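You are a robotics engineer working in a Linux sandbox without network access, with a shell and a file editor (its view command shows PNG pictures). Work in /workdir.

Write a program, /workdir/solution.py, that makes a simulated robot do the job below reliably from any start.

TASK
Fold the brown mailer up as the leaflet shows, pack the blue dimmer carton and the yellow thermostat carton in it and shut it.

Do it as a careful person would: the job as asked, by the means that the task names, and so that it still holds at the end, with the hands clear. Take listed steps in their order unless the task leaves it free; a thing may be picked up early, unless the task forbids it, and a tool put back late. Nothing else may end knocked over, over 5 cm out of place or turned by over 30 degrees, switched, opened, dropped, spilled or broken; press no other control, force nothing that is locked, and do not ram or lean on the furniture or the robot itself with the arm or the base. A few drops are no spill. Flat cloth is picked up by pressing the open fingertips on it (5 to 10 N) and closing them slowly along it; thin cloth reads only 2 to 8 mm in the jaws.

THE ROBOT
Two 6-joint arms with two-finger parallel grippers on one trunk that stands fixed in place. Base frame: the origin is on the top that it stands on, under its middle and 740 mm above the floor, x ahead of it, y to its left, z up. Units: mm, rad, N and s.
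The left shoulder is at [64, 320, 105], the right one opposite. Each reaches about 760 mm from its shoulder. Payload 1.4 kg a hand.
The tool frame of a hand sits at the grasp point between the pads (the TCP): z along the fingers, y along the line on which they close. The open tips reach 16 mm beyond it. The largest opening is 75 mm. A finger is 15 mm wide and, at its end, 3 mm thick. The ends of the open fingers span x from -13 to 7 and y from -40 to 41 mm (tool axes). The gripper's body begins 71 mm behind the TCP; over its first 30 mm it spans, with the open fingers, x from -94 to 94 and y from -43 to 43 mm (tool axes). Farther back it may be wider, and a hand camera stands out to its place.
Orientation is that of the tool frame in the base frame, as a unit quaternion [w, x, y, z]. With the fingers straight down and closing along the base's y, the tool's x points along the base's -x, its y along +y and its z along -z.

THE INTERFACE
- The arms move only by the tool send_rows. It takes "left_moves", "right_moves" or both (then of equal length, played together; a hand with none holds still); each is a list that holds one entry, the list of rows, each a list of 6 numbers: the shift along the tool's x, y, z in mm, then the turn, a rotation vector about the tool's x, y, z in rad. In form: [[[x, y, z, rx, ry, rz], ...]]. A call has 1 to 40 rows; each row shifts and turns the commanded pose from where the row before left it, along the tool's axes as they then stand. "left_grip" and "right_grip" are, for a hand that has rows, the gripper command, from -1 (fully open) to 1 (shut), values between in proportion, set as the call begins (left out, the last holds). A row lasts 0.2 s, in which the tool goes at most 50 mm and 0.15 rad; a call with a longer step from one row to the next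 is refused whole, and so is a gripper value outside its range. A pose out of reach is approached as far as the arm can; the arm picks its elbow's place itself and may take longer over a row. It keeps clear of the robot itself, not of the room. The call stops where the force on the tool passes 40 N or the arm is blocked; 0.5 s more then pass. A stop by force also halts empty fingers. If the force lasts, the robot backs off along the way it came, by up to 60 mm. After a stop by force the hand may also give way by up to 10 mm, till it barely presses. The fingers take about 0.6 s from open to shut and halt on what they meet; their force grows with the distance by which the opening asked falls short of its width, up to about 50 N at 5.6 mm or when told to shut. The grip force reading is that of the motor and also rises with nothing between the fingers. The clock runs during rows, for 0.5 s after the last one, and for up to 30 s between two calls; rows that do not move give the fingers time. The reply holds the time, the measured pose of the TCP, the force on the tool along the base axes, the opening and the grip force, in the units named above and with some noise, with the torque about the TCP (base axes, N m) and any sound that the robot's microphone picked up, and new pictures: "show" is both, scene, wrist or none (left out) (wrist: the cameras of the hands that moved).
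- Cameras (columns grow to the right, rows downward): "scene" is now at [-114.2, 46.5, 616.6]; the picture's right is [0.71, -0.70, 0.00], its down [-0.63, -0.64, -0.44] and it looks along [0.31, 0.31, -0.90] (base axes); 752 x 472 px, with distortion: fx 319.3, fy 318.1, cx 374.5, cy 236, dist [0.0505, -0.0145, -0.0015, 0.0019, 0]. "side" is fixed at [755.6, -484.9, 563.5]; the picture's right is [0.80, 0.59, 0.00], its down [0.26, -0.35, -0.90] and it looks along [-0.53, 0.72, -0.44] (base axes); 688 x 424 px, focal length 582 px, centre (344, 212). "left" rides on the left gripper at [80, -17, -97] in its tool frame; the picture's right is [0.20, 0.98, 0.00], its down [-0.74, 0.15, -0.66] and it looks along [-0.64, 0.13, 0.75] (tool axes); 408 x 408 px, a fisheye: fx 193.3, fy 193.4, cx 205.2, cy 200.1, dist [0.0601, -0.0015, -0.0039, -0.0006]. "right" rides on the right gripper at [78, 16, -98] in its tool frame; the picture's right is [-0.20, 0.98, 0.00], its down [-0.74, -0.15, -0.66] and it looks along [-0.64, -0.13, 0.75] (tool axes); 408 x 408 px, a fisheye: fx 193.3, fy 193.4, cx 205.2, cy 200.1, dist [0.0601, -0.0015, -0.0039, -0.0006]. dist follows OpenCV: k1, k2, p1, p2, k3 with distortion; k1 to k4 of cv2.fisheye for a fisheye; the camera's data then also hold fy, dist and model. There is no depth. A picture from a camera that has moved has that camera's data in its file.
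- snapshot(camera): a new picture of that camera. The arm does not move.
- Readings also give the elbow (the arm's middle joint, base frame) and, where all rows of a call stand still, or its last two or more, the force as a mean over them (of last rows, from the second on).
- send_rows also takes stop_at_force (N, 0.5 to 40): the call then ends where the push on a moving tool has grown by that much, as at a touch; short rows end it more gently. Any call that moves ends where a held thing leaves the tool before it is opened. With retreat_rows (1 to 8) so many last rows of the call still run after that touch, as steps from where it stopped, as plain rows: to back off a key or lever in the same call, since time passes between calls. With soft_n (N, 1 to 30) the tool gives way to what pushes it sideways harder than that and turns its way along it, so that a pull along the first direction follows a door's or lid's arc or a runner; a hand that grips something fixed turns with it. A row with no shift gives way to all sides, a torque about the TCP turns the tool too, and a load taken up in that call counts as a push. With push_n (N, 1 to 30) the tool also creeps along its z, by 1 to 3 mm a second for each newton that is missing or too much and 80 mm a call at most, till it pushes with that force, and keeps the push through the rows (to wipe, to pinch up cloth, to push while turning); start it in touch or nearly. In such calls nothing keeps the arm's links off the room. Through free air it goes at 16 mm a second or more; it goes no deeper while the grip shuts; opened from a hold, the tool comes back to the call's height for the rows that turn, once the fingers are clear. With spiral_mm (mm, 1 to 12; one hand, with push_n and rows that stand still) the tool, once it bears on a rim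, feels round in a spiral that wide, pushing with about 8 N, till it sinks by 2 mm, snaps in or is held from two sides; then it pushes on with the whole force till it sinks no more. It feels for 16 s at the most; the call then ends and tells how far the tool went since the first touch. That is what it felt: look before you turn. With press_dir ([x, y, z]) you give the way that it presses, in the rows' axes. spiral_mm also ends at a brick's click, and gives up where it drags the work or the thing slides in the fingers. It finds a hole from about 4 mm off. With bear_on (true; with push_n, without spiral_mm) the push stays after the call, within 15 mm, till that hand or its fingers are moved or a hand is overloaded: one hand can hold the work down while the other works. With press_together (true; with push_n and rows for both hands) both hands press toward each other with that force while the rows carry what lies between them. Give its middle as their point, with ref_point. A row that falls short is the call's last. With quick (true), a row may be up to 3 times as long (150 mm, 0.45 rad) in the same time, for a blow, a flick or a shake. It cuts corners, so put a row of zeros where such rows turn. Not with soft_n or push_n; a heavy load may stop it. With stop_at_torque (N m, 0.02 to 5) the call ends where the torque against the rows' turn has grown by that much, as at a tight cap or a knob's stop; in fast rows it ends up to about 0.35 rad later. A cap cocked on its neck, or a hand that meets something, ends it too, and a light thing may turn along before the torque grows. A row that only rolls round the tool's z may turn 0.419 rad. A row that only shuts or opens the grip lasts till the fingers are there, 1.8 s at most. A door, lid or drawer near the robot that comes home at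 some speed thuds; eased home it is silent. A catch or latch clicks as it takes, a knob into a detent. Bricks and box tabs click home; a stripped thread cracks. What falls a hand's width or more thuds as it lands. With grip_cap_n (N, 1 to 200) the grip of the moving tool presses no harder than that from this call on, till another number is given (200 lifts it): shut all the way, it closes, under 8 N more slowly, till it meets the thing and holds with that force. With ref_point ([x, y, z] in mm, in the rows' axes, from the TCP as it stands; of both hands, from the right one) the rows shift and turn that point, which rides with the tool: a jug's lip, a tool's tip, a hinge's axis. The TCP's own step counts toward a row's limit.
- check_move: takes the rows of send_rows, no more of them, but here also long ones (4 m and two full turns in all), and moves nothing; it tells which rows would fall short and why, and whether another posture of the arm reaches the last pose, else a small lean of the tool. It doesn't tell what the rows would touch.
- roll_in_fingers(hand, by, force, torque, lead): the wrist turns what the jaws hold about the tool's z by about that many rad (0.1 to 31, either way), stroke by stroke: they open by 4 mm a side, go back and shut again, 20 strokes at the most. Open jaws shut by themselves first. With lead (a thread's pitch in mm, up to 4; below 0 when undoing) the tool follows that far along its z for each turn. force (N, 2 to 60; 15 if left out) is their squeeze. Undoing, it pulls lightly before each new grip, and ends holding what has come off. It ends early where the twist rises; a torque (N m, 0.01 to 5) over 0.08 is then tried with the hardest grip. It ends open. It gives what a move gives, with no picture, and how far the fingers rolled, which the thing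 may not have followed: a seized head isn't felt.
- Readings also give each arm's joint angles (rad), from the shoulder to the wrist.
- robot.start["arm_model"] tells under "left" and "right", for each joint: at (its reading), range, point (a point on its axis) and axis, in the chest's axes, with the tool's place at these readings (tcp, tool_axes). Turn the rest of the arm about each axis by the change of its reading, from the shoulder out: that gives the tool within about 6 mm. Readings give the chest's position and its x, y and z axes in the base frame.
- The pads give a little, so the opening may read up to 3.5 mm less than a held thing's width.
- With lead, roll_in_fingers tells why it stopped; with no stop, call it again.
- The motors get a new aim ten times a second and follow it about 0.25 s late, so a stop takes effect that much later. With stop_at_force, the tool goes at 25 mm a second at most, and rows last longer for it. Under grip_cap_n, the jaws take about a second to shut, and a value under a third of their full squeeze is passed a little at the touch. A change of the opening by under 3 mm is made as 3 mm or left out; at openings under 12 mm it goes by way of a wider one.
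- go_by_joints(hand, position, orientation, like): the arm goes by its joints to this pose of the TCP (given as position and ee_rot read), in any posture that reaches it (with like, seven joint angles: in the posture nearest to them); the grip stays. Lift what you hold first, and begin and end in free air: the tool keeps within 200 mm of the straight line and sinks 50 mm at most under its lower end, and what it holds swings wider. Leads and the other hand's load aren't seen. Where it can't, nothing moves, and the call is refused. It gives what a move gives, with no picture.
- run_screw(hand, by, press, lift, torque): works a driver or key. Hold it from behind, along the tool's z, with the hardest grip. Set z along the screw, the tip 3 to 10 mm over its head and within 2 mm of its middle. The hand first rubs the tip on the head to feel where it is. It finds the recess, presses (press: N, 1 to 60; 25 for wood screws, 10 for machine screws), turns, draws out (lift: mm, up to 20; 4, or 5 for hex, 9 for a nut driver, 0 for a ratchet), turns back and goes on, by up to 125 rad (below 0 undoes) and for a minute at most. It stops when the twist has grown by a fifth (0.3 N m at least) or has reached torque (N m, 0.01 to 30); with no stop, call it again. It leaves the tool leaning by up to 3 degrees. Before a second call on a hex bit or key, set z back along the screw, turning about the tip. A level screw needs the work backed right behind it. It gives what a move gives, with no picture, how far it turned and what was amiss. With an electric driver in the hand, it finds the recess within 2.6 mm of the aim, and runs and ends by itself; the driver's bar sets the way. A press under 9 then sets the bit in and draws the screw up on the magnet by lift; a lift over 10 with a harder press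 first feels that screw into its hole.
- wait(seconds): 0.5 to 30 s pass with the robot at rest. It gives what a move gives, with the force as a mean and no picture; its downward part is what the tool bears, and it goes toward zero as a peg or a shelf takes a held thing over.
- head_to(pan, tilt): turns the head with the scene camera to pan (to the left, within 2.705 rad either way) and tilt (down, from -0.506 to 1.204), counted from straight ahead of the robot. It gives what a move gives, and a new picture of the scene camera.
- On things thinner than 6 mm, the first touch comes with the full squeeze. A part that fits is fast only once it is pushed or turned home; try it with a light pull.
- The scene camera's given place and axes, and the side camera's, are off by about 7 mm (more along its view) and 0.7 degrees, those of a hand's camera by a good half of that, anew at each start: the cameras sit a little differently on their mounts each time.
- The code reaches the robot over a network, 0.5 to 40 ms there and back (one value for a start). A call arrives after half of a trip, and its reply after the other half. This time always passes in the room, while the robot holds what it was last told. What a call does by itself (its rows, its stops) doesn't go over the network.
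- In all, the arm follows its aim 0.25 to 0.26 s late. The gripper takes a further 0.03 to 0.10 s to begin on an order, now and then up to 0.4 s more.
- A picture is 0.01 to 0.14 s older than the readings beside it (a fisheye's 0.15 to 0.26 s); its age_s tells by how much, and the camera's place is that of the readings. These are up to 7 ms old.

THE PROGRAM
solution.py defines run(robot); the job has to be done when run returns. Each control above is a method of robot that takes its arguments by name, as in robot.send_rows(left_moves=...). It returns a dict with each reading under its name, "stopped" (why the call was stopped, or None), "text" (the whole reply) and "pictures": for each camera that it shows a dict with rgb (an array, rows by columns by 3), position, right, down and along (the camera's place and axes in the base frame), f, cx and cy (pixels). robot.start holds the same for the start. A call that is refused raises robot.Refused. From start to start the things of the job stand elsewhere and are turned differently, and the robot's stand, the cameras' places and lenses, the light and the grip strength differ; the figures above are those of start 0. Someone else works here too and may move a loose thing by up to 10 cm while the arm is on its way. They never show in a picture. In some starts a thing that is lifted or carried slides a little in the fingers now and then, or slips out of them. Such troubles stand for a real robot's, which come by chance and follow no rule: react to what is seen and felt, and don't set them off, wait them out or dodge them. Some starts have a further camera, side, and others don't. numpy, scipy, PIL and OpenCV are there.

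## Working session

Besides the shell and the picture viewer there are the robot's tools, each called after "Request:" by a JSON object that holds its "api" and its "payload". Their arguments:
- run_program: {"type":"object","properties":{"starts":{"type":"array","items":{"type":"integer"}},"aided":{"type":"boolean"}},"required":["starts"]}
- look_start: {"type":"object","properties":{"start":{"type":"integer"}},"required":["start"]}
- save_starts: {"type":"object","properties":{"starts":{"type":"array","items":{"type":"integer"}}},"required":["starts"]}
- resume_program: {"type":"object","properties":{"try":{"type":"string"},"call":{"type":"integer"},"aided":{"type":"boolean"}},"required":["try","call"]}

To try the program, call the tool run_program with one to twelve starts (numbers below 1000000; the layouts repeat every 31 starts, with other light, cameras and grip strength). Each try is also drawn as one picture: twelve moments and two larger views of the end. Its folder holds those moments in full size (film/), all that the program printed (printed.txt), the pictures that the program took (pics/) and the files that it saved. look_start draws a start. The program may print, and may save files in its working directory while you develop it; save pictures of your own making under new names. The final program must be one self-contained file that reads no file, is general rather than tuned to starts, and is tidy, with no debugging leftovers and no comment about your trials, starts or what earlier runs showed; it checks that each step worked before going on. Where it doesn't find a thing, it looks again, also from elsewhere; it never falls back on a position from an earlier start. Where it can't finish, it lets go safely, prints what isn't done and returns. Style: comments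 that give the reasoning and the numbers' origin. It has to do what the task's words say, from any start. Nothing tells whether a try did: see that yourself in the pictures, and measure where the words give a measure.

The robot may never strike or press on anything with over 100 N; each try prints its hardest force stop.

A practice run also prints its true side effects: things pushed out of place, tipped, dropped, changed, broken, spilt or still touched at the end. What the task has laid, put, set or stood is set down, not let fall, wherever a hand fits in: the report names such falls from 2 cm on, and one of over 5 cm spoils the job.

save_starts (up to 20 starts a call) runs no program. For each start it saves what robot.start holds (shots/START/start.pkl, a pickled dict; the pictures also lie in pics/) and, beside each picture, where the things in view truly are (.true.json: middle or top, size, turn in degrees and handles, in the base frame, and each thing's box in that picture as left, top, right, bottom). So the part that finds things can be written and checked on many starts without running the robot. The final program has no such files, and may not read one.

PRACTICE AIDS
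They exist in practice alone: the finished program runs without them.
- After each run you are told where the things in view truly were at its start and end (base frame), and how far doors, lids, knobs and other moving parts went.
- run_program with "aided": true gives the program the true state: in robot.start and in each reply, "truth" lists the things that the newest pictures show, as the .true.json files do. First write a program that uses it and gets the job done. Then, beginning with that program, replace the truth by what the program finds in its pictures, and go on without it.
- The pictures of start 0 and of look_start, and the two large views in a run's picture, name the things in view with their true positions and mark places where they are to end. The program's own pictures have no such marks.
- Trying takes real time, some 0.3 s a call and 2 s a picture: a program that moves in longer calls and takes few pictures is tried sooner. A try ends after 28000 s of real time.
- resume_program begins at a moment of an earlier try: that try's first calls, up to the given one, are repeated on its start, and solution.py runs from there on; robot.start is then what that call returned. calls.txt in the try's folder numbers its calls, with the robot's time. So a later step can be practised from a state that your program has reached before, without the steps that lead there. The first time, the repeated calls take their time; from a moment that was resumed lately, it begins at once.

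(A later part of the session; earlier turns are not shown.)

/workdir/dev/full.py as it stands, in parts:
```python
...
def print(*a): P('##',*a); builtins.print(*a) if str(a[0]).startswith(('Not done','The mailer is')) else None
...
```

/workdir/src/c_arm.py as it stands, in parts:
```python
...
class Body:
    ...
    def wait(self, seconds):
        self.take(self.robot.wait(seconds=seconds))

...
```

```bash
cd /workdir; python3 tmp/lg.py 084_start8 273 334 | cut -c1-170
```

```text
273 t676  | l -223,-15,49 e-1,-1,-3 F0,-1,1 w0 | M=299,-12,-90 liw=12 lwt=37 lfe=85 low=14 riw=15 rwt=31 lbe=86 rbe=80 row=17 rfe=84 rlw=1 fw=91 bw=85 l=1 tf=-1  
274 t679  | r 93,3,90 e-2,-1,0 F0,0,0 w48 |   
275 t680 head |   
276 t682  | r 93,3,50 e-3,-1,-0 F-3,3,2 w48 |   
277 t683  | r 92,4,22 e-3,-1,0 F0,1,1 w48 |   
278 t685  | r 87,4,20 e-2,-2,-1 F2,-1,-1 w20 |   
279 t687  | r 87,5,10 e-5,0,9 F3,-2,7 w3 g9 | M=300,-9,-90 low=10 rbe=90 rfe=90 fw=92 bw=87  
280 t689  | r 88,5,10 e-5,1,12 F0,-2,11 w2 g60 |   
281 t691  | l -153,-16,6 e-3,-1,-5 F-3,3,-1 w0 | low=12  
282 t695  | l -111,-15,76 e-3,0,-8 F-2,4,-1 w0 | M=300,-10,-90 liw=11 lwt=38 lfe=89 low=72 lbe=88 rbe=91 rfe=91  
283 t696  | l -117,-14,72 e0,2,-0 F-1,3,2 w34 | liw=14 lwt=52 low=67 lbe=87  
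284 t698  | l -91,-16,69 e-2,7,1 F-3,-1,3 w34 | liw=15 lwt=53 low=86 lbe=89  
285 t699  | l -88,-18,54 e7,14,16 F-4,1,7 w34 | liw=23 lwt=76 lfe=90 low=89  
286 t701  | l -88,-18,47 e10,17,18 F-3,0,7 w28 | liw=51 lwt=80 lbe=90 fw=91  
287 t702  | l -86,-19,37 e4,11,8 F-5,-3,3 w28 | liw=62 lwt=84  
288 t704  | l -73,-22,36 e-12,-7,-9 F-5,-3,-2 w48 | liw=45 lwt=83 row=18  
289 t706  | l -77,-21,26 e-12,-4,-1 F-4,-2,4 w38 | M=301,-10,-90 liw=59 lwt=86  
290 t707  | l -85,-21,9 e7,4,1 F0,0,2 w31 | M=301,-11,-90 liw=65 lwt=96  
291 t708  | l -83,-20,9 e10,5,9 F-4,-3,5 w28 g12 | M=301,-10,-90 liw=66 lbe=89  
292 t709  | l -84,-19,10 e8,-3,-4 F0,0,-0 w28 g11 | liw=67 lwt=95  
293 t711  | l -93,-20,11 e0,-2,-3 F-1,-1,0 w8 g40 | M=302,-11,-90 liw=110 lwt=70 low=90 rwt=30 lbe=90  
294 t712  |   
295 t715  | l -92,-20,10 e1,-3,18 F2,2,17 w8 g40 |   
296 t716  | l -94,-21,8 e-1,-4,-4 F-3,-3,-1 w30 | r 86,6,10 e-4,3,13 F0,-2,10 w2 g59 | liw=108 lwt=71  
297 t717  | l -92,-19,78 e0,-2,-7 F-2,1,-5 w30 | liw=107 lwt=72  
298 t718  | l -92,-18,74 e1,-1,-4 F1,2,2 w0 |   
299 t722  | l -93,-18,69 e20,24,38 F0,0,22 w0 | liw=91 lwt=90 click, click 
300 t724  | l -93,-18,85 e0,0,-5 F-2,-1,-2 w0 | liw=90  
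301 t725  | r 76,3,10 e-1,0,-4 F0,-1,-3 w40 | M=300,-26,-90 liw=91 lwt=89 rbe=84 row=17 rfe=85  
302 t726  | r 79,1,85 e-2,-2,-5 F0,-1,-2 w40 | M=300,-25,-90 rbe=80 row=18  
303 t731  | bw=88  
304 t735  |   
305 t736 head |   
306 t742  | r 214,-14,52 e-1,-1,-0 F1,1,0 w0 |   
307 t745  | l -95,-11,85 e-2,-1,-5 F-2,-1,-2 w40 |   
308 t746 head |   
309 t748  | l -93,-12,33 e0,-1,-2 F0,0,3 w40 |   
310 t749  | l -93,-11,31 e0,-1,-4 F1,1,1 w8 g59 |   
311 t750  | l -94,-12,30 e18,26,23 F-1,0,9 w8 g59 | M=301,-24,-90  
312 t753  | r 146,-16,9 e-1,-2,-2 F5,2,1 w0 | rwt=32  
313 t756  | r 105,-15,79 e0,0,-5 F3,5,-1 w0 | lwt=90 rwt=31 rbe=88 row=75 rfe=89 fw=90  
314 t757  | r 111,-14,73 e-3,1,2 F3,5,3 w34 | lwt=89 riw=18 rwt=43 rbe=87 row=71 rfe=88  
315 t759  | r 83,-17,71 e-2,5,4 F2,0,2 w34 | riw=19 rwt=45 rbe=89 row=89 rfe=90  
316 t761  | r 82,-19,56 e-8,11,15 F3,2,6 w34 g2 | riw=27 rwt=70 rbe=90 row=90  
317 t762  | r 81,-20,46 e-12,13,15 F4,-2,3 w28 | riw=30 rwt=99  
318 t763  | r 79,-20,43 e-7,8,11 F4,-2,4 w29 | riw=38  
319 t765  | r 68,-23,37 e10,-9,-8 F6,-4,-2 w48 | riw=27 rwt=98  
320 t767  | r 73,-22,28 e8,-7,0 F4,-1,3 w38 | M=301,-22,-90 riw=42 rwt=99  
321 t768  | r 78,-21,13 e-10,1,4 F0,0,3 w31 | riw=59  
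322 t770  | r 78,-22,12 e-12,2,9 F5,-3,6 w28 g16 | riw=62 rwt=98  
323 t770  | r 80,-20,13 e-10,-6,-1 F0,-2,0 w27 g9 | riw=64 rwt=97 row=89  
324 t773  | l -94,-13,30 e15,26,23 F0,0,10 w8 g60 | r 89,-20,14 e-2,-6,-0 F0,0,2 w8 g58 | M=301,-21,-90 riw=108 rwt=72 row=90  
325 t774  | r 89,-20,14 e-2,-6,-0 F-1,0,2 w9 g10 |   
326 t776  | r 88,-18,5 e-3,-4,13 F1,-1,13 w9 g6 | riw=99 rwt=81 click, click 
327 t778  | r 94,-18,10 e2,-4,-2 F2,-2,-2 w30 | riw=98 rwt=82  
328 t779  | r 91,-15,80 e-1,-1,-5 F2,-1,-4 w30 |   
329 t780  | r 90,-15,77 e-1,-1,-1 F-1,1,3 w0 |   
330 t783  | r 89,-16,68 e-21,23,32 F1,0,19 w0 | riw=97  
331 t785  | r 90,-15,86 e-2,-1,-4 F1,0,-1 w0 |   
332 t786  | l -92,-14,29 e-3,-3,-6 F-1,0,-1 w30 | lwt=88  
333 t788  | l -89,-12,83 e0,0,-7 F0,1,-3 w30 |   
334 t791  | bw=89 l=-1  
```

```bash
cd /workdir; python3 tmp/pr.py "raise the back" 088 084 | cut -c1-170; echo; python3 tmp/pr.py "crease" 088 | cut -c1-150
```

```text
084_start0 75 l r313 z0 -2.3 F7 edge -55.2,-122.8,1.7 e 15.3,-64.3,-15.0 F -0.9,-9.4,3.1 lean4.1,-3.6 -> e-56 lean6 tilt 37 fw 9.0 
084_start11 98 l r304 z0 -1.2 F7 edge -52.3,-120.2,2.0 e 18.6,-62.8,-14.1 F -2.0,-9.7,3.7 lean4.6,-2.4 -> e-56 lean6 tilt 38 fw 9.3 
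084_start2 114 r r230 z0 -0.4 F11 edge 48.2,-123.5,2.1 e -15.8,-77.9,-24.2 F -0.1,-9.8,4.5 lean3.9,3.2 -> e-66 lean5 tilt 36 fw 9.1 
084_start2 141 r r229 z0 1.0 F11 edge 50.3,-130.0,3.7 e -15.8,-80.6,-22.5 F 1.9,-16.2,6.1 lean4.4,3.0 -> e-11 lean16 tilt 61 fw 5.2 SLIP
084_start2 146 r r231 z0 1.1 F12 edge 49.7,-128.0,5.6 e -16.4,-78.7,-20.5 F 2.8,-16.3,7.0 lean4.8,2.9 -> e-11 lean16 tilt 61 fw 5.1 SLIP
084_start2 151 r r233 z0 1.1 F13 edge 52.1,-127.0,5.8 e -14.6,-76.8,-20.3 F 1.0,-14.4,7.6 lean5.1,3.4 -> e-11 lean16 tilt 61 fw 4.9 SLIP
084_start25 74 r r310 z0 -3.9 F5 edge 55.5,-120.8,1.5 e -15.9,-63.1,-14.4 F 0.0,-8.4,2.4 lean4.2,3.7 -> e-54 lean6 tilt 38 fw 9.5 
084_start3 80 l r379 z0 -4.5 F3 edge -59.8,-119.5,2.2 e 8.2,-60.4,-7.4 F -1.8,-7.9,3.8 lean4.4,-3.1 -> e-55 lean6 tilt 38 fw 9.2 
084_start4 88 l r370 z0 -2.9 F4 edge -56.6,-119.9,1.6 e 8.4,-54.9,-5.3 F -0.8,-10.7,4.6 lean4.5,-3.5 -> e-51 lean6 tilt 37 fw 9.4 
084_start5 75 l r307 z0 -3.0 F7 edge -57.3,-120.1,1.7 e 16.3,-63.8,-15.1 F -0.2,-10.8,3.6 lean4.3,-3.1 -> e-54 lean6 tilt 38 fw 9.7 
084_start6 67 l r299 z0 -2.8 F6 edge -54.9,-120.1,2.0 e 18.5,-62.8,-14.5 F -1.3,-8.9,4.6 lean4.4,-3.0 -> e-55 lean6 tilt 38 fw 9.6 
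084_start7 160 l r309 z0 -0.6 F10 edge -48.0,-120.4,1.2 e 20.5,-64.8,-14.9 F -0.6,-10.5,8.7 lean4.0,-1.5 -> e-62 lean4 tilt 34 fw 10.6 
084_start7 180 l r311 z0 1.0 F9 edge -52.2,-122.5,1.9 e 16.0,-65.3,-14.2 F -0.7,-10.7,3.1 lean4.0,-3.0 -> e-25 lean12 tilt 52 fw 6.2 
084_start8 66 l r315 z0 -2.9 F6 edge -53.6,-122.6,2.5 e 15.6,-60.6,-11.2 F -1.1,-11.3,0.8 lean4.6,-2.9 -> e-57 lean6 tilt 37 fw 9.1 
088_start0 67 r r325 z0 -3.9 F4 edge 54.9,-119.8,1.8 e -14.0,-59.7,-10.3 F 1.3,-9.7,3.9 lean4.2,3.1 -> e-54 lean6 tilt 38 fw 8.9 
088_start11 74 r r295 z0 -4.2 F5 edge 52.2,-120.9,1.7 e -17.7,-65.5,-15.2 F 1.5,-8.7,4.0 lean3.8,2.9 -> e-57 lean6 tilt 38 fw 9.5 
088_start15 83 l r368 z0 -2.4 F6 edge -57.7,-121.2,1.5 e 12.3,-67.0,-14.9 F -1.6,-8.6,3.9 lean4.2,-3.2 -> e-56 lean6 tilt 38 fw 9.6 
088_start2 74 r r208 z0 -2.7 F9 edge 50.2,-123.9,2.0 e -18.4,-78.1,-24.1 F 0.2,-7.9,-1.1 lean3.9,3.1 -> e-2 lean18 tilt 0 fw -0.4 SLIP
088_start2 79 r r208 z0 1.1 F14 edge 51.8,-123.5,1.9 e -16.8,-77.8,-24.2 F -0.2,-10.8,-0.8 lean4.4,3.4 -> e-3 lean18 tilt 1 fw 20.9 SLIP
088_start2 84 r r211 z0 0.7 F14 edge 50.4,-120.0,2.2 e -16.8,-74.7,-24.0 F 0.5,-9.4,4.6 lean5.3,3.3 -> e-3 lean18 tilt 13 fw 57.0 SLIP
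088_start22 91 r r308 z0 -1.3 F7 edge 55.0,-121.9,2.1 e -15.6,-77.4,-22.4 F 0.6,-8.7,4.0 lean4.1,2.7 -> e-62 lean6 tilt 38 fw 9.4 
088_start25 66 r r322 z0 -3.8 F5 edge 56.0,-119.7,1.4 e -13.5,-59.0,-11.7 F 0.7,-10.1,4.6 lean4.3,3.4 -> e-52 lean6 tilt 38 fw 9.1 
088_start3 67 l r367 z0 -5.0 F6 edge -56.5,-119.8,1.9 e 10.7,-58.8,-6.7 F -1.5,-9.2,4.5 lean4.7,-2.4 -> e-55 lean5 tilt 37 fw 9.5 
088_start4 67 l r366 z0 -2.9 F6 edge -57.6,-119.5,1.5 e 11.9,-58.2,-8.2 F 0.8,-10.0,2.9 lean4.2,-2.9 -> e-52 lean6 tilt 38 fw 9.4 
088_start5 78 l r307 z0 -3.1 F6 edge -56.7,-121.4,1.5 e 15.3,-60.5,-13.0 F 0.0,-9.6,4.0 lean4.5,-3.2 -> e-3 lean16 tilt 0 fw -0.6 SLIP
088_start5 83 l r306 z0 0.7 F10 edge -55.8,-121.5,1.8 e 16.3,-60.5,-12.6 F -1.2,-10.3,5.6 lean4.3,-3.2 -> e-3 lean16 tilt 0 fw -0.7 SLIP
088_start5 88 l r307 z0 0.8 F9 edge -57.1,-120.2,2.1 e 14.8,-60.2,-12.3 F -3.6,-7.3,6.2 lean4.1,-3.2 -> e-4 lean16 tilt 0 fw 0.5 SLIP
088_start5 93 l r307 z0 1.5 F10 edge -56.9,-120.5,1.7 e 15.0,-60.5,-12.8 F -0.2,-9.6,4.3 lean4.1,-3.4 -> e-4 lean15 tilt 0 fw 16.2 SLIP
088_start5 112 l r311 z0 0.7 F10 edge -55.6,-121.1,1.9 e 15.9,-59.2,-12.3 F -0.6,-9.8,5.0 lean4.4,-3.2 -> e-30 lean8 tilt 16 fw 76.5 
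088_start6 67 l r301 z0 -2.7 F5 edge -53.9,-119.7,2.0 e 19.6,-63.7,-14.7 F -0.9,-8.4,3.6 lean4.2,-2.8 -> e-55 lean6 tilt 38 fw 9.5 
088_start7 67 r r309 z0 -2.0 F6 edge 53.9,-122.8,1.7 e -15.8,-63.4,-13.8 F -0.7,-10.3,0.3 lean4.2,3.3 -> e-54 lean6 tilt 38 fw 9.4 
088_start8 74 l r299 z0 -3.2 F6 edge -52.8,-123.4,1.9 e 18.4,-62.3,-13.3 F 1.1,-10.6,4.7 lean3.9,-2.7 -> e-55 lean6 tilt 37 fw 9.5 

088_start0 248 l r241 z0 -1.5 F8 edge -224.3,-10.7,1.4 e -42.9,-5.5,-5.0 F -9.4,0.0,2.6 lean4.4,3.5 -> e-42 lean3 tilt 0 fw 68.2 
088_start0 274 l r243 z0 0.8 F11 edge -218.4,-13.2,3.5 e -38.7,-10.4,-3.8 F -9.9,0.1,5.2 lean6.2,2.9 -> e-7 lean12 tilt 0 fw 68.2 SLIP
088_start0 305 r r219 z0 0.2 F11 edge 224.3,-10.1,1.5 e 44.8,-7.2,-4.9 F 9.7,0.4,4.0 lean3.9,2.8 -> e43 lean2 tilt 0 fw 66.4 
088_start11 234 r r237 z0 1.0 F9 edge 225.4,-13.3,1.3 e 48.3,-5.8,-4.2 F 11.6,-1.4,3.5 lean3.3,2.9 -> e43 lean3 tilt 0 fw 76.4 
088_start11 260 l r232 z0 -2.9 F8 edge -224.3,-10.8,1.4 e -43.5,-7.3,-4.4 F -8.4,0.3,5.4 lean4.1,3.2 -> e-43 lean3 tilt 0 fw 76.5 
088_start15 235 l r230 z0 0.3 F10 edge -224.5,-10.5,1.9 e -58.8,-21.2,-14.6 F -8.8,0.4,3.6 lean4.4,3.2 -> e-44 lean6 tilt 0 fw 74.8 
088_start15 269 r r210 z0 -2.5 F8 edge 223.2,-7.7,1.6 e 39.8,-1.2,-3.4 F 9.0,0.2,5.4 lean5.0,3.2 -> e37 lean3 tilt 0 fw 74.8 
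088_start22 260 r r351 z0 0.9 F6 edge 224.9,-10.0,1.5 e 53.5,-7.4,-3.8 F 8.8,1.0,2.6 lean4.5,2.6 -> e50 lean3 tilt 0 fw 75.4 
088_start22 295 l r223 z0 -1.3 F6 edge -224.4,-8.4,1.3 e -44.9,7.4,-1.2 F -9.7,-1.7,4.1 lean3.1,2.9 -> e-39 lean3 tilt 0 fw 75.4 
088_start25 255 l r222 z0 -2.5 F6 edge -224.1,-13.3,1.5 e -43.3,-9.4,-5.3 F -12.5,-1.6,1.9 lean4.0,3.2 -> e-38 lean3 tilt 0 fw 66.3 
088_start25 280 r r227 z0 0.4 F11 edge 223.0,-7.9,1.6 e 42.8,-4.4,-4.7 F 9.6,0.6,5.3 lean4.4,3.6 -> e40 lean3 tilt 0 fw 66.3 
088_start3 224 l r314 z0 1.1 F7 edge -222.8,-5.5,1.7 e -52.2,-8.4,-4.6 F -9.1,2.0,3.7 lean4.0,2.9 -> e-43 lean4 tilt 0 fw 75.3 
088_start3 255 r r231 z0 -3.1 F8 edge 223.9,-7.9,1.5 e 42.0,-8.7,-4.9 F 8.0,0.0,4.1 lean4.3,3.0 -> e42 lean3 tilt 0 fw 75.3 
088_start4 222 l r335 z0 0.4 F7 edge -221.7,-7.0,1.6 e -47.4,-1.2,-1.2 F -9.2,0.5,3.6 lean4.4,2.8 -> e-47 lean3 tilt 0 fw 65.3 
088_start4 254 r r259 z0 -2.3 F8 edge 224.7,-9.3,1.6 e 44.7,-1.3,-2.7 F 10.9,0.8,4.3 lean3.5,2.9 -> e42 lean3 tilt 0 fw 63.3 
088_start7 197 l r236 z0 -0.7 F9 edge -221.6,-11.6,1.3 e -43.4,-7.7,-4.9 F -7.9,0.2,5.5 lean4.7,3.3 -> e-43 lean3 tilt 0 fw 78.7 
088_start7 223 r r245 z0 0.5 F9 edge 225.2,-9.7,1.6 e 45.8,-4.5,-3.9 F 9.3,1.1,4.1 lean4.0,3.3 -> e44 lean3 tilt 0 fw 78.7 
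088_start8 258 l r250 z0 0.9 F8 edge -227.5,-10.3,1.4 e -47.0,-5.8,-3.3 F -10.8,0.8,4.1 lean3.9,2.5 -> e-42 lean3 tilt 0 fw 76.2 
088_start8 284 r r245 z0 -3.5 F6 edge 221.2,-12.1,1.2 e 45.3,-5.8,-4.1 F 10.1,-1.4,3.9 lean3.5,3.2 -> e43 lean2 tilt 0 fw 76.2 
```

```bash
cd /workdir; cp solution.py tmp/solution_088.py; cat > solution.py <<'E'
import time
def run(robot):
    print('wall', time.strftime('%H:%M:%S'))
    robot.wait(seconds=8)
    print('wall', time.strftime('%H:%M:%S'))
E
```

```text
(no output)
```

Request:
{"api": "run_program", "payload": {"starts": [0], "aided": true}}

```text
start 0: the program ran to its end; ended at 9 s after 1 calls; force stops 0; side effects: none; picture: runs/089_start0/film.png
truly, at the start (base frame, mm): brown mailer middle [206.0, 159.0, 2.0], turned 79.0 degrees; blue dimmer carton middle [198.0, 539.0, 19.0], turned -170.0 degrees; brown mailer inside top [202.0, 159.0, 3.0], turned 79.0 degrees; yellow thermostat carton middle [213.0, 451.0, 17.0], turned -170.0 degrees; order board middle [205.0, 497.0, 4.0], turned -170.0 degrees; brown mailer right inner wall middle [244.0, 349.0, 2.0], turned to 0.0 degrees (shut 90.0, open 0.0); brown mailer right lid wing middle [50.0, 298.0, 2.0], turned to 0.0 degrees (shut 90.0, open 0.0); brown mailer right back ear middle [141.0, 290.0, 2.0], turned to 0.0 degrees (shut 90.0, open 0.0); brown mailer right wall top middle [238.0, 315.0, 2.0], turned to 0.0 degrees (shut 90.0, open 0.0); brown mailer left front ear middle [270.0, 27.0, 2.0], turned to -0.0 degrees (shut 90.0, open 0.0); brown mailer left inner wall middle [167.0, -32.0, 2.0], turned to 0.0 degrees (shut 90.0, open 0.0); brown mailer right outer wall middle [231.0, 281.0, 2.0], turned to -0.0 degrees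 (shut 90.0, open 0.0); brown mailer left wall top middle [174.0, 2.0, 2.0], turned to 0.0 degrees (shut 90.0, open 0.0); brown mailer left outer wall middle [181.0, 36.0, 2.0], turned to -0.0 degrees (shut 90.0, open 0.0); brown mailer right front ear middle [316.0, 255.0, 2.0], turned to -0.0 degrees (shut 90.0, open 0.0); brown mailer lid middle [30.0, 194.0, 2.0], turned to -0.0 degrees (shut 90.0, open 0.0)
truly, at the end (base frame, mm): brown mailer middle [206.0, 159.0, 2.0], turned 79.0 degrees; blue dimmer carton middle [198.0, 539.0, 19.0], turned -170.0 degrees; brown mailer inside top [202.0, 159.0, 3.0], turned 79.0 degrees; yellow thermostat carton middle [213.0, 451.0, 17.0], turned -170.0 degrees; order board middle [205.0, 497.0, 4.0], turned -170.0 degrees; brown mailer right inner wall middle [244.0, 349.0, 2.0], turned to 0.0 degrees (shut 90.0, open 0.0); brown mailer right lid wing middle [50.0, 298.0, 2.0], turned to 0.0 degrees (shut 90.0, open 0.0); brown mailer right back ear middle [141.0, 290.0, 2.0], turned to 0.0 degrees (shut 90.0, open 0.0); brown mailer right wall top middle [238.0, 315.0, 2.0], turned to 0.0 degrees (shut 90.0, open 0.0); brown mailer left front ear middle [270.0, 27.0, 2.0], turned to -0.0 degrees (shut 90.0, open 0.0); brown mailer left inner wall middle [167.0, -32.0, 2.0], turned to 0.0 degrees (shut 90.0, open 0.0); brown mailer right outer wall middle [231.0, 281.0, 2.0], turned to -0.0 degrees (shut 90.0, open 0.0); brown mailer left wall top middle [174.0, 2.0, 2.0], turned to 0.0 degrees (shut 90.0, open 0.0); brown mailer left outer wall middle [181.0, 36.0, 2.0], turned to -0.0 degrees (shut 90.0, open 0.0); brown mailer right front ear middle [316.0, 255.0, 2.0], turned to -0.0 degrees (shut 90.0, open 0.0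); brown mailer lid middle [30.0, 194.0, 2.0], turned to -0.0 degrees (shut 90.0, open 0.0)
truly, parts that move: brown mailer right inner wall turns from 90 (shut) to 0 (open) degrees: 0 at the start, 0 to 0 on the way, 0 at the end; brown mailer right lid wing turns from 90 (shut) to 0 (open) degrees: 0 at the start, 0 to 0 on the way, 0 at the end; brown mailer right back ear turns from 90 (shut) to 0 (open) degrees: 0 at the start, 0 to 0 on the way, 0 at the end; brown mailer right wall top turns from 90 (shut) to 0 (open) degrees: 0 at the start, 0 to 0 on the way, 0 at the end; brown mailer left front ear turns from 90 (shut) to 0 (open) degrees: -0 at the start, -0 to -0 on the way, -0 at the end; brown mailer left inner wall turns from 90 (shut) to 0 (open) degrees: 0 at the start, 0 to 0 on the way, 0 at the end; brown mailer right outer wall turns from 90 (shut) to 0 (open) degrees: -0 at the start, -0 to -0 on the way, -0 at the end; brown mailer left wall top turns from 90 (shut) to 0 (open) degrees: 0 at the start, 0 to 0 on the way, 0 at the end
wall 03:04:25
wall 03:04:33
```

Request:
{"api": "run_program", "payload": {"starts": [1], "aided": true}}

```text
start 1: the program ran to its end; ended at 9 s after 1 calls; force stops 0; side effects: none; picture: runs/090_start1/film.png
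truly, at the start (base frame, mm): brown mailer middle [220.0, 180.0, 2.0], turned 104.0 degrees; blue dimmer carton middle [233.0, 598.0, 19.0], turned 142.0 degrees; brown mailer inside top [216.0, 179.0, 3.0], turned 104.0 degrees; yellow thermostat carton middle [177.0, 527.0, 17.0], turned 142.0 degrees; brown mailer right front ear middle [279.0, 314.0, 2.0], turned to -0.0 degrees (shut 90.0, open 0.0); brown mailer front wall middle [308.0, 201.0, 2.0], turned to 0.0 degrees (shut 90.0, open 0.0); brown mailer right outer wall middle [190.0, 301.0, 2.0], turned to -0.0 degrees (shut 90.0, open 0.0); brown mailer left front ear middle [335.0, 88.0, 2.0], turned to -0.0 degrees (shut 90.0, open 0.0); brown mailer right wall top middle [182.0, 335.0, 2.0], turned to 0.0 degrees (shut 90.0, open 0.0); brown mailer right inner wall middle [174.0, 368.0, 2.0], turned to 0.0 degrees (shut 90.0, open 0.0); brown mailer left outer wall middle [250.0, 58.0, 2.0], turned to -0.0 degrees (shut 90.0, open 0.0); brown mailer right back ear middle [106.0, 271.0, 2.0], turned to 0.0 degrees (shut 90.0, open 0.0); brown mailer back wall middle [132.0, 158.0, 2.0], turned to -0.0 degrees (shut 90.0, open 0.0); brown mailer left wall top middle [259.0, 24.0, 2.0], turned to 0.0 degrees (shut 90.0, open 0.0); brown mailer left inner wall middle [267.0, -9.0, 2.0], turned to 0.0 degrees (shut 90.0, open 0.0); order board middle [206.0, 564.0, 4.0], turned 142.0 degrees
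truly, at the end (base frame, mm): brown mailer middle [220.0, 180.0, 2.0], turned 104.0 degrees; blue dimmer carton middle [233.0, 598.0, 19.0], turned 142.0 degrees; brown mailer inside top [216.0, 179.0, 3.0], turned 104.0 degrees; yellow thermostat carton middle [177.0, 527.0, 17.0], turned 142.0 degrees; brown mailer right front ear middle [279.0, 314.0, 2.0], turned to -0.0 degrees (shut 90.0, open 0.0); brown mailer front wall middle [308.0, 201.0, 2.0], turned to 0.0 degrees (shut 90.0, open 0.0); brown mailer right outer wall middle [190.0, 301.0, 2.0], turned to -0.0 degrees (shut 90.0, open 0.0); brown mailer left front ear middle [335.0, 88.0, 2.0], turned to -0.0 degrees (shut 90.0, open 0.0); brown mailer right wall top middle [182.0, 335.0, 2.0], turned to 0.0 degrees (shut 90.0, open 0.0); brown mailer right inner wall middle [174.0, 368.0, 2.0], turned to 0.0 degrees (shut 90.0, open 0.0); brown mailer left outer wall middle [250.0, 58.0, 2.0], turned to -0.0 degrees (shut 90.0, open 0.0); brown mailer right back ear middle [106.0, 271.0, 2.0], turned to 0.0 degrees (shut 90.0, open 0.0); brown mailer back wall middle [132.0, 158.0, 2.0], turned to -0.0 degrees (shut 90.0, open 0.0); brown mailer left wall top middle [259.0, 24.0, 2.0], turned to 0.0 degrees (shut 90.0, open 0.0); brown mailer left inner wall middle [267.0, -9.0, 2.0], turned to 0.0 degrees (shut 90.0, open 0.0); order board middle [206.0, 564.0, 4.0], turned 142.0 degrees
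truly, parts that move: brown mailer right front ear turns from 90 (shut) to 0 (open) degrees: -0 at the start, -0 to -0 on the way, -0 at the end; brown mailer front wall turns from 90 (shut) to 0 (open) degrees: 0 at the start, 0 to 0 on the way, 0 at the end; brown mailer right outer wall turns from 90 (shut) to 0 (open) degrees: -0 at the start, -0 to -0 on the way, -0 at the end; brown mailer left front ear turns from 90 (shut) to 0 (open) degrees: -0 at the start, -0 to -0 on the way, -0 at the end; brown mailer right wall top turns from 90 (shut) to 0 (open) degrees: 0 at the start, 0 to 0 on the way, 0 at the end; brown mailer right inner wall turns from 90 (shut) to 0 (open) degrees: 0 at the start, 0 to 0 on the way, 0 at the end; brown mailer left outer wall turns from 90 (shut) to 0 (open) degrees: -0 at the start, -0 to -0 on the way, -0 at the end; brown mailer right back ear turns from 90 (shut) to 0 (open) degrees: 0 at the start, 0 to 0 on the way, 0 at the end
wall 03:05:18
wall 03:05:26
```

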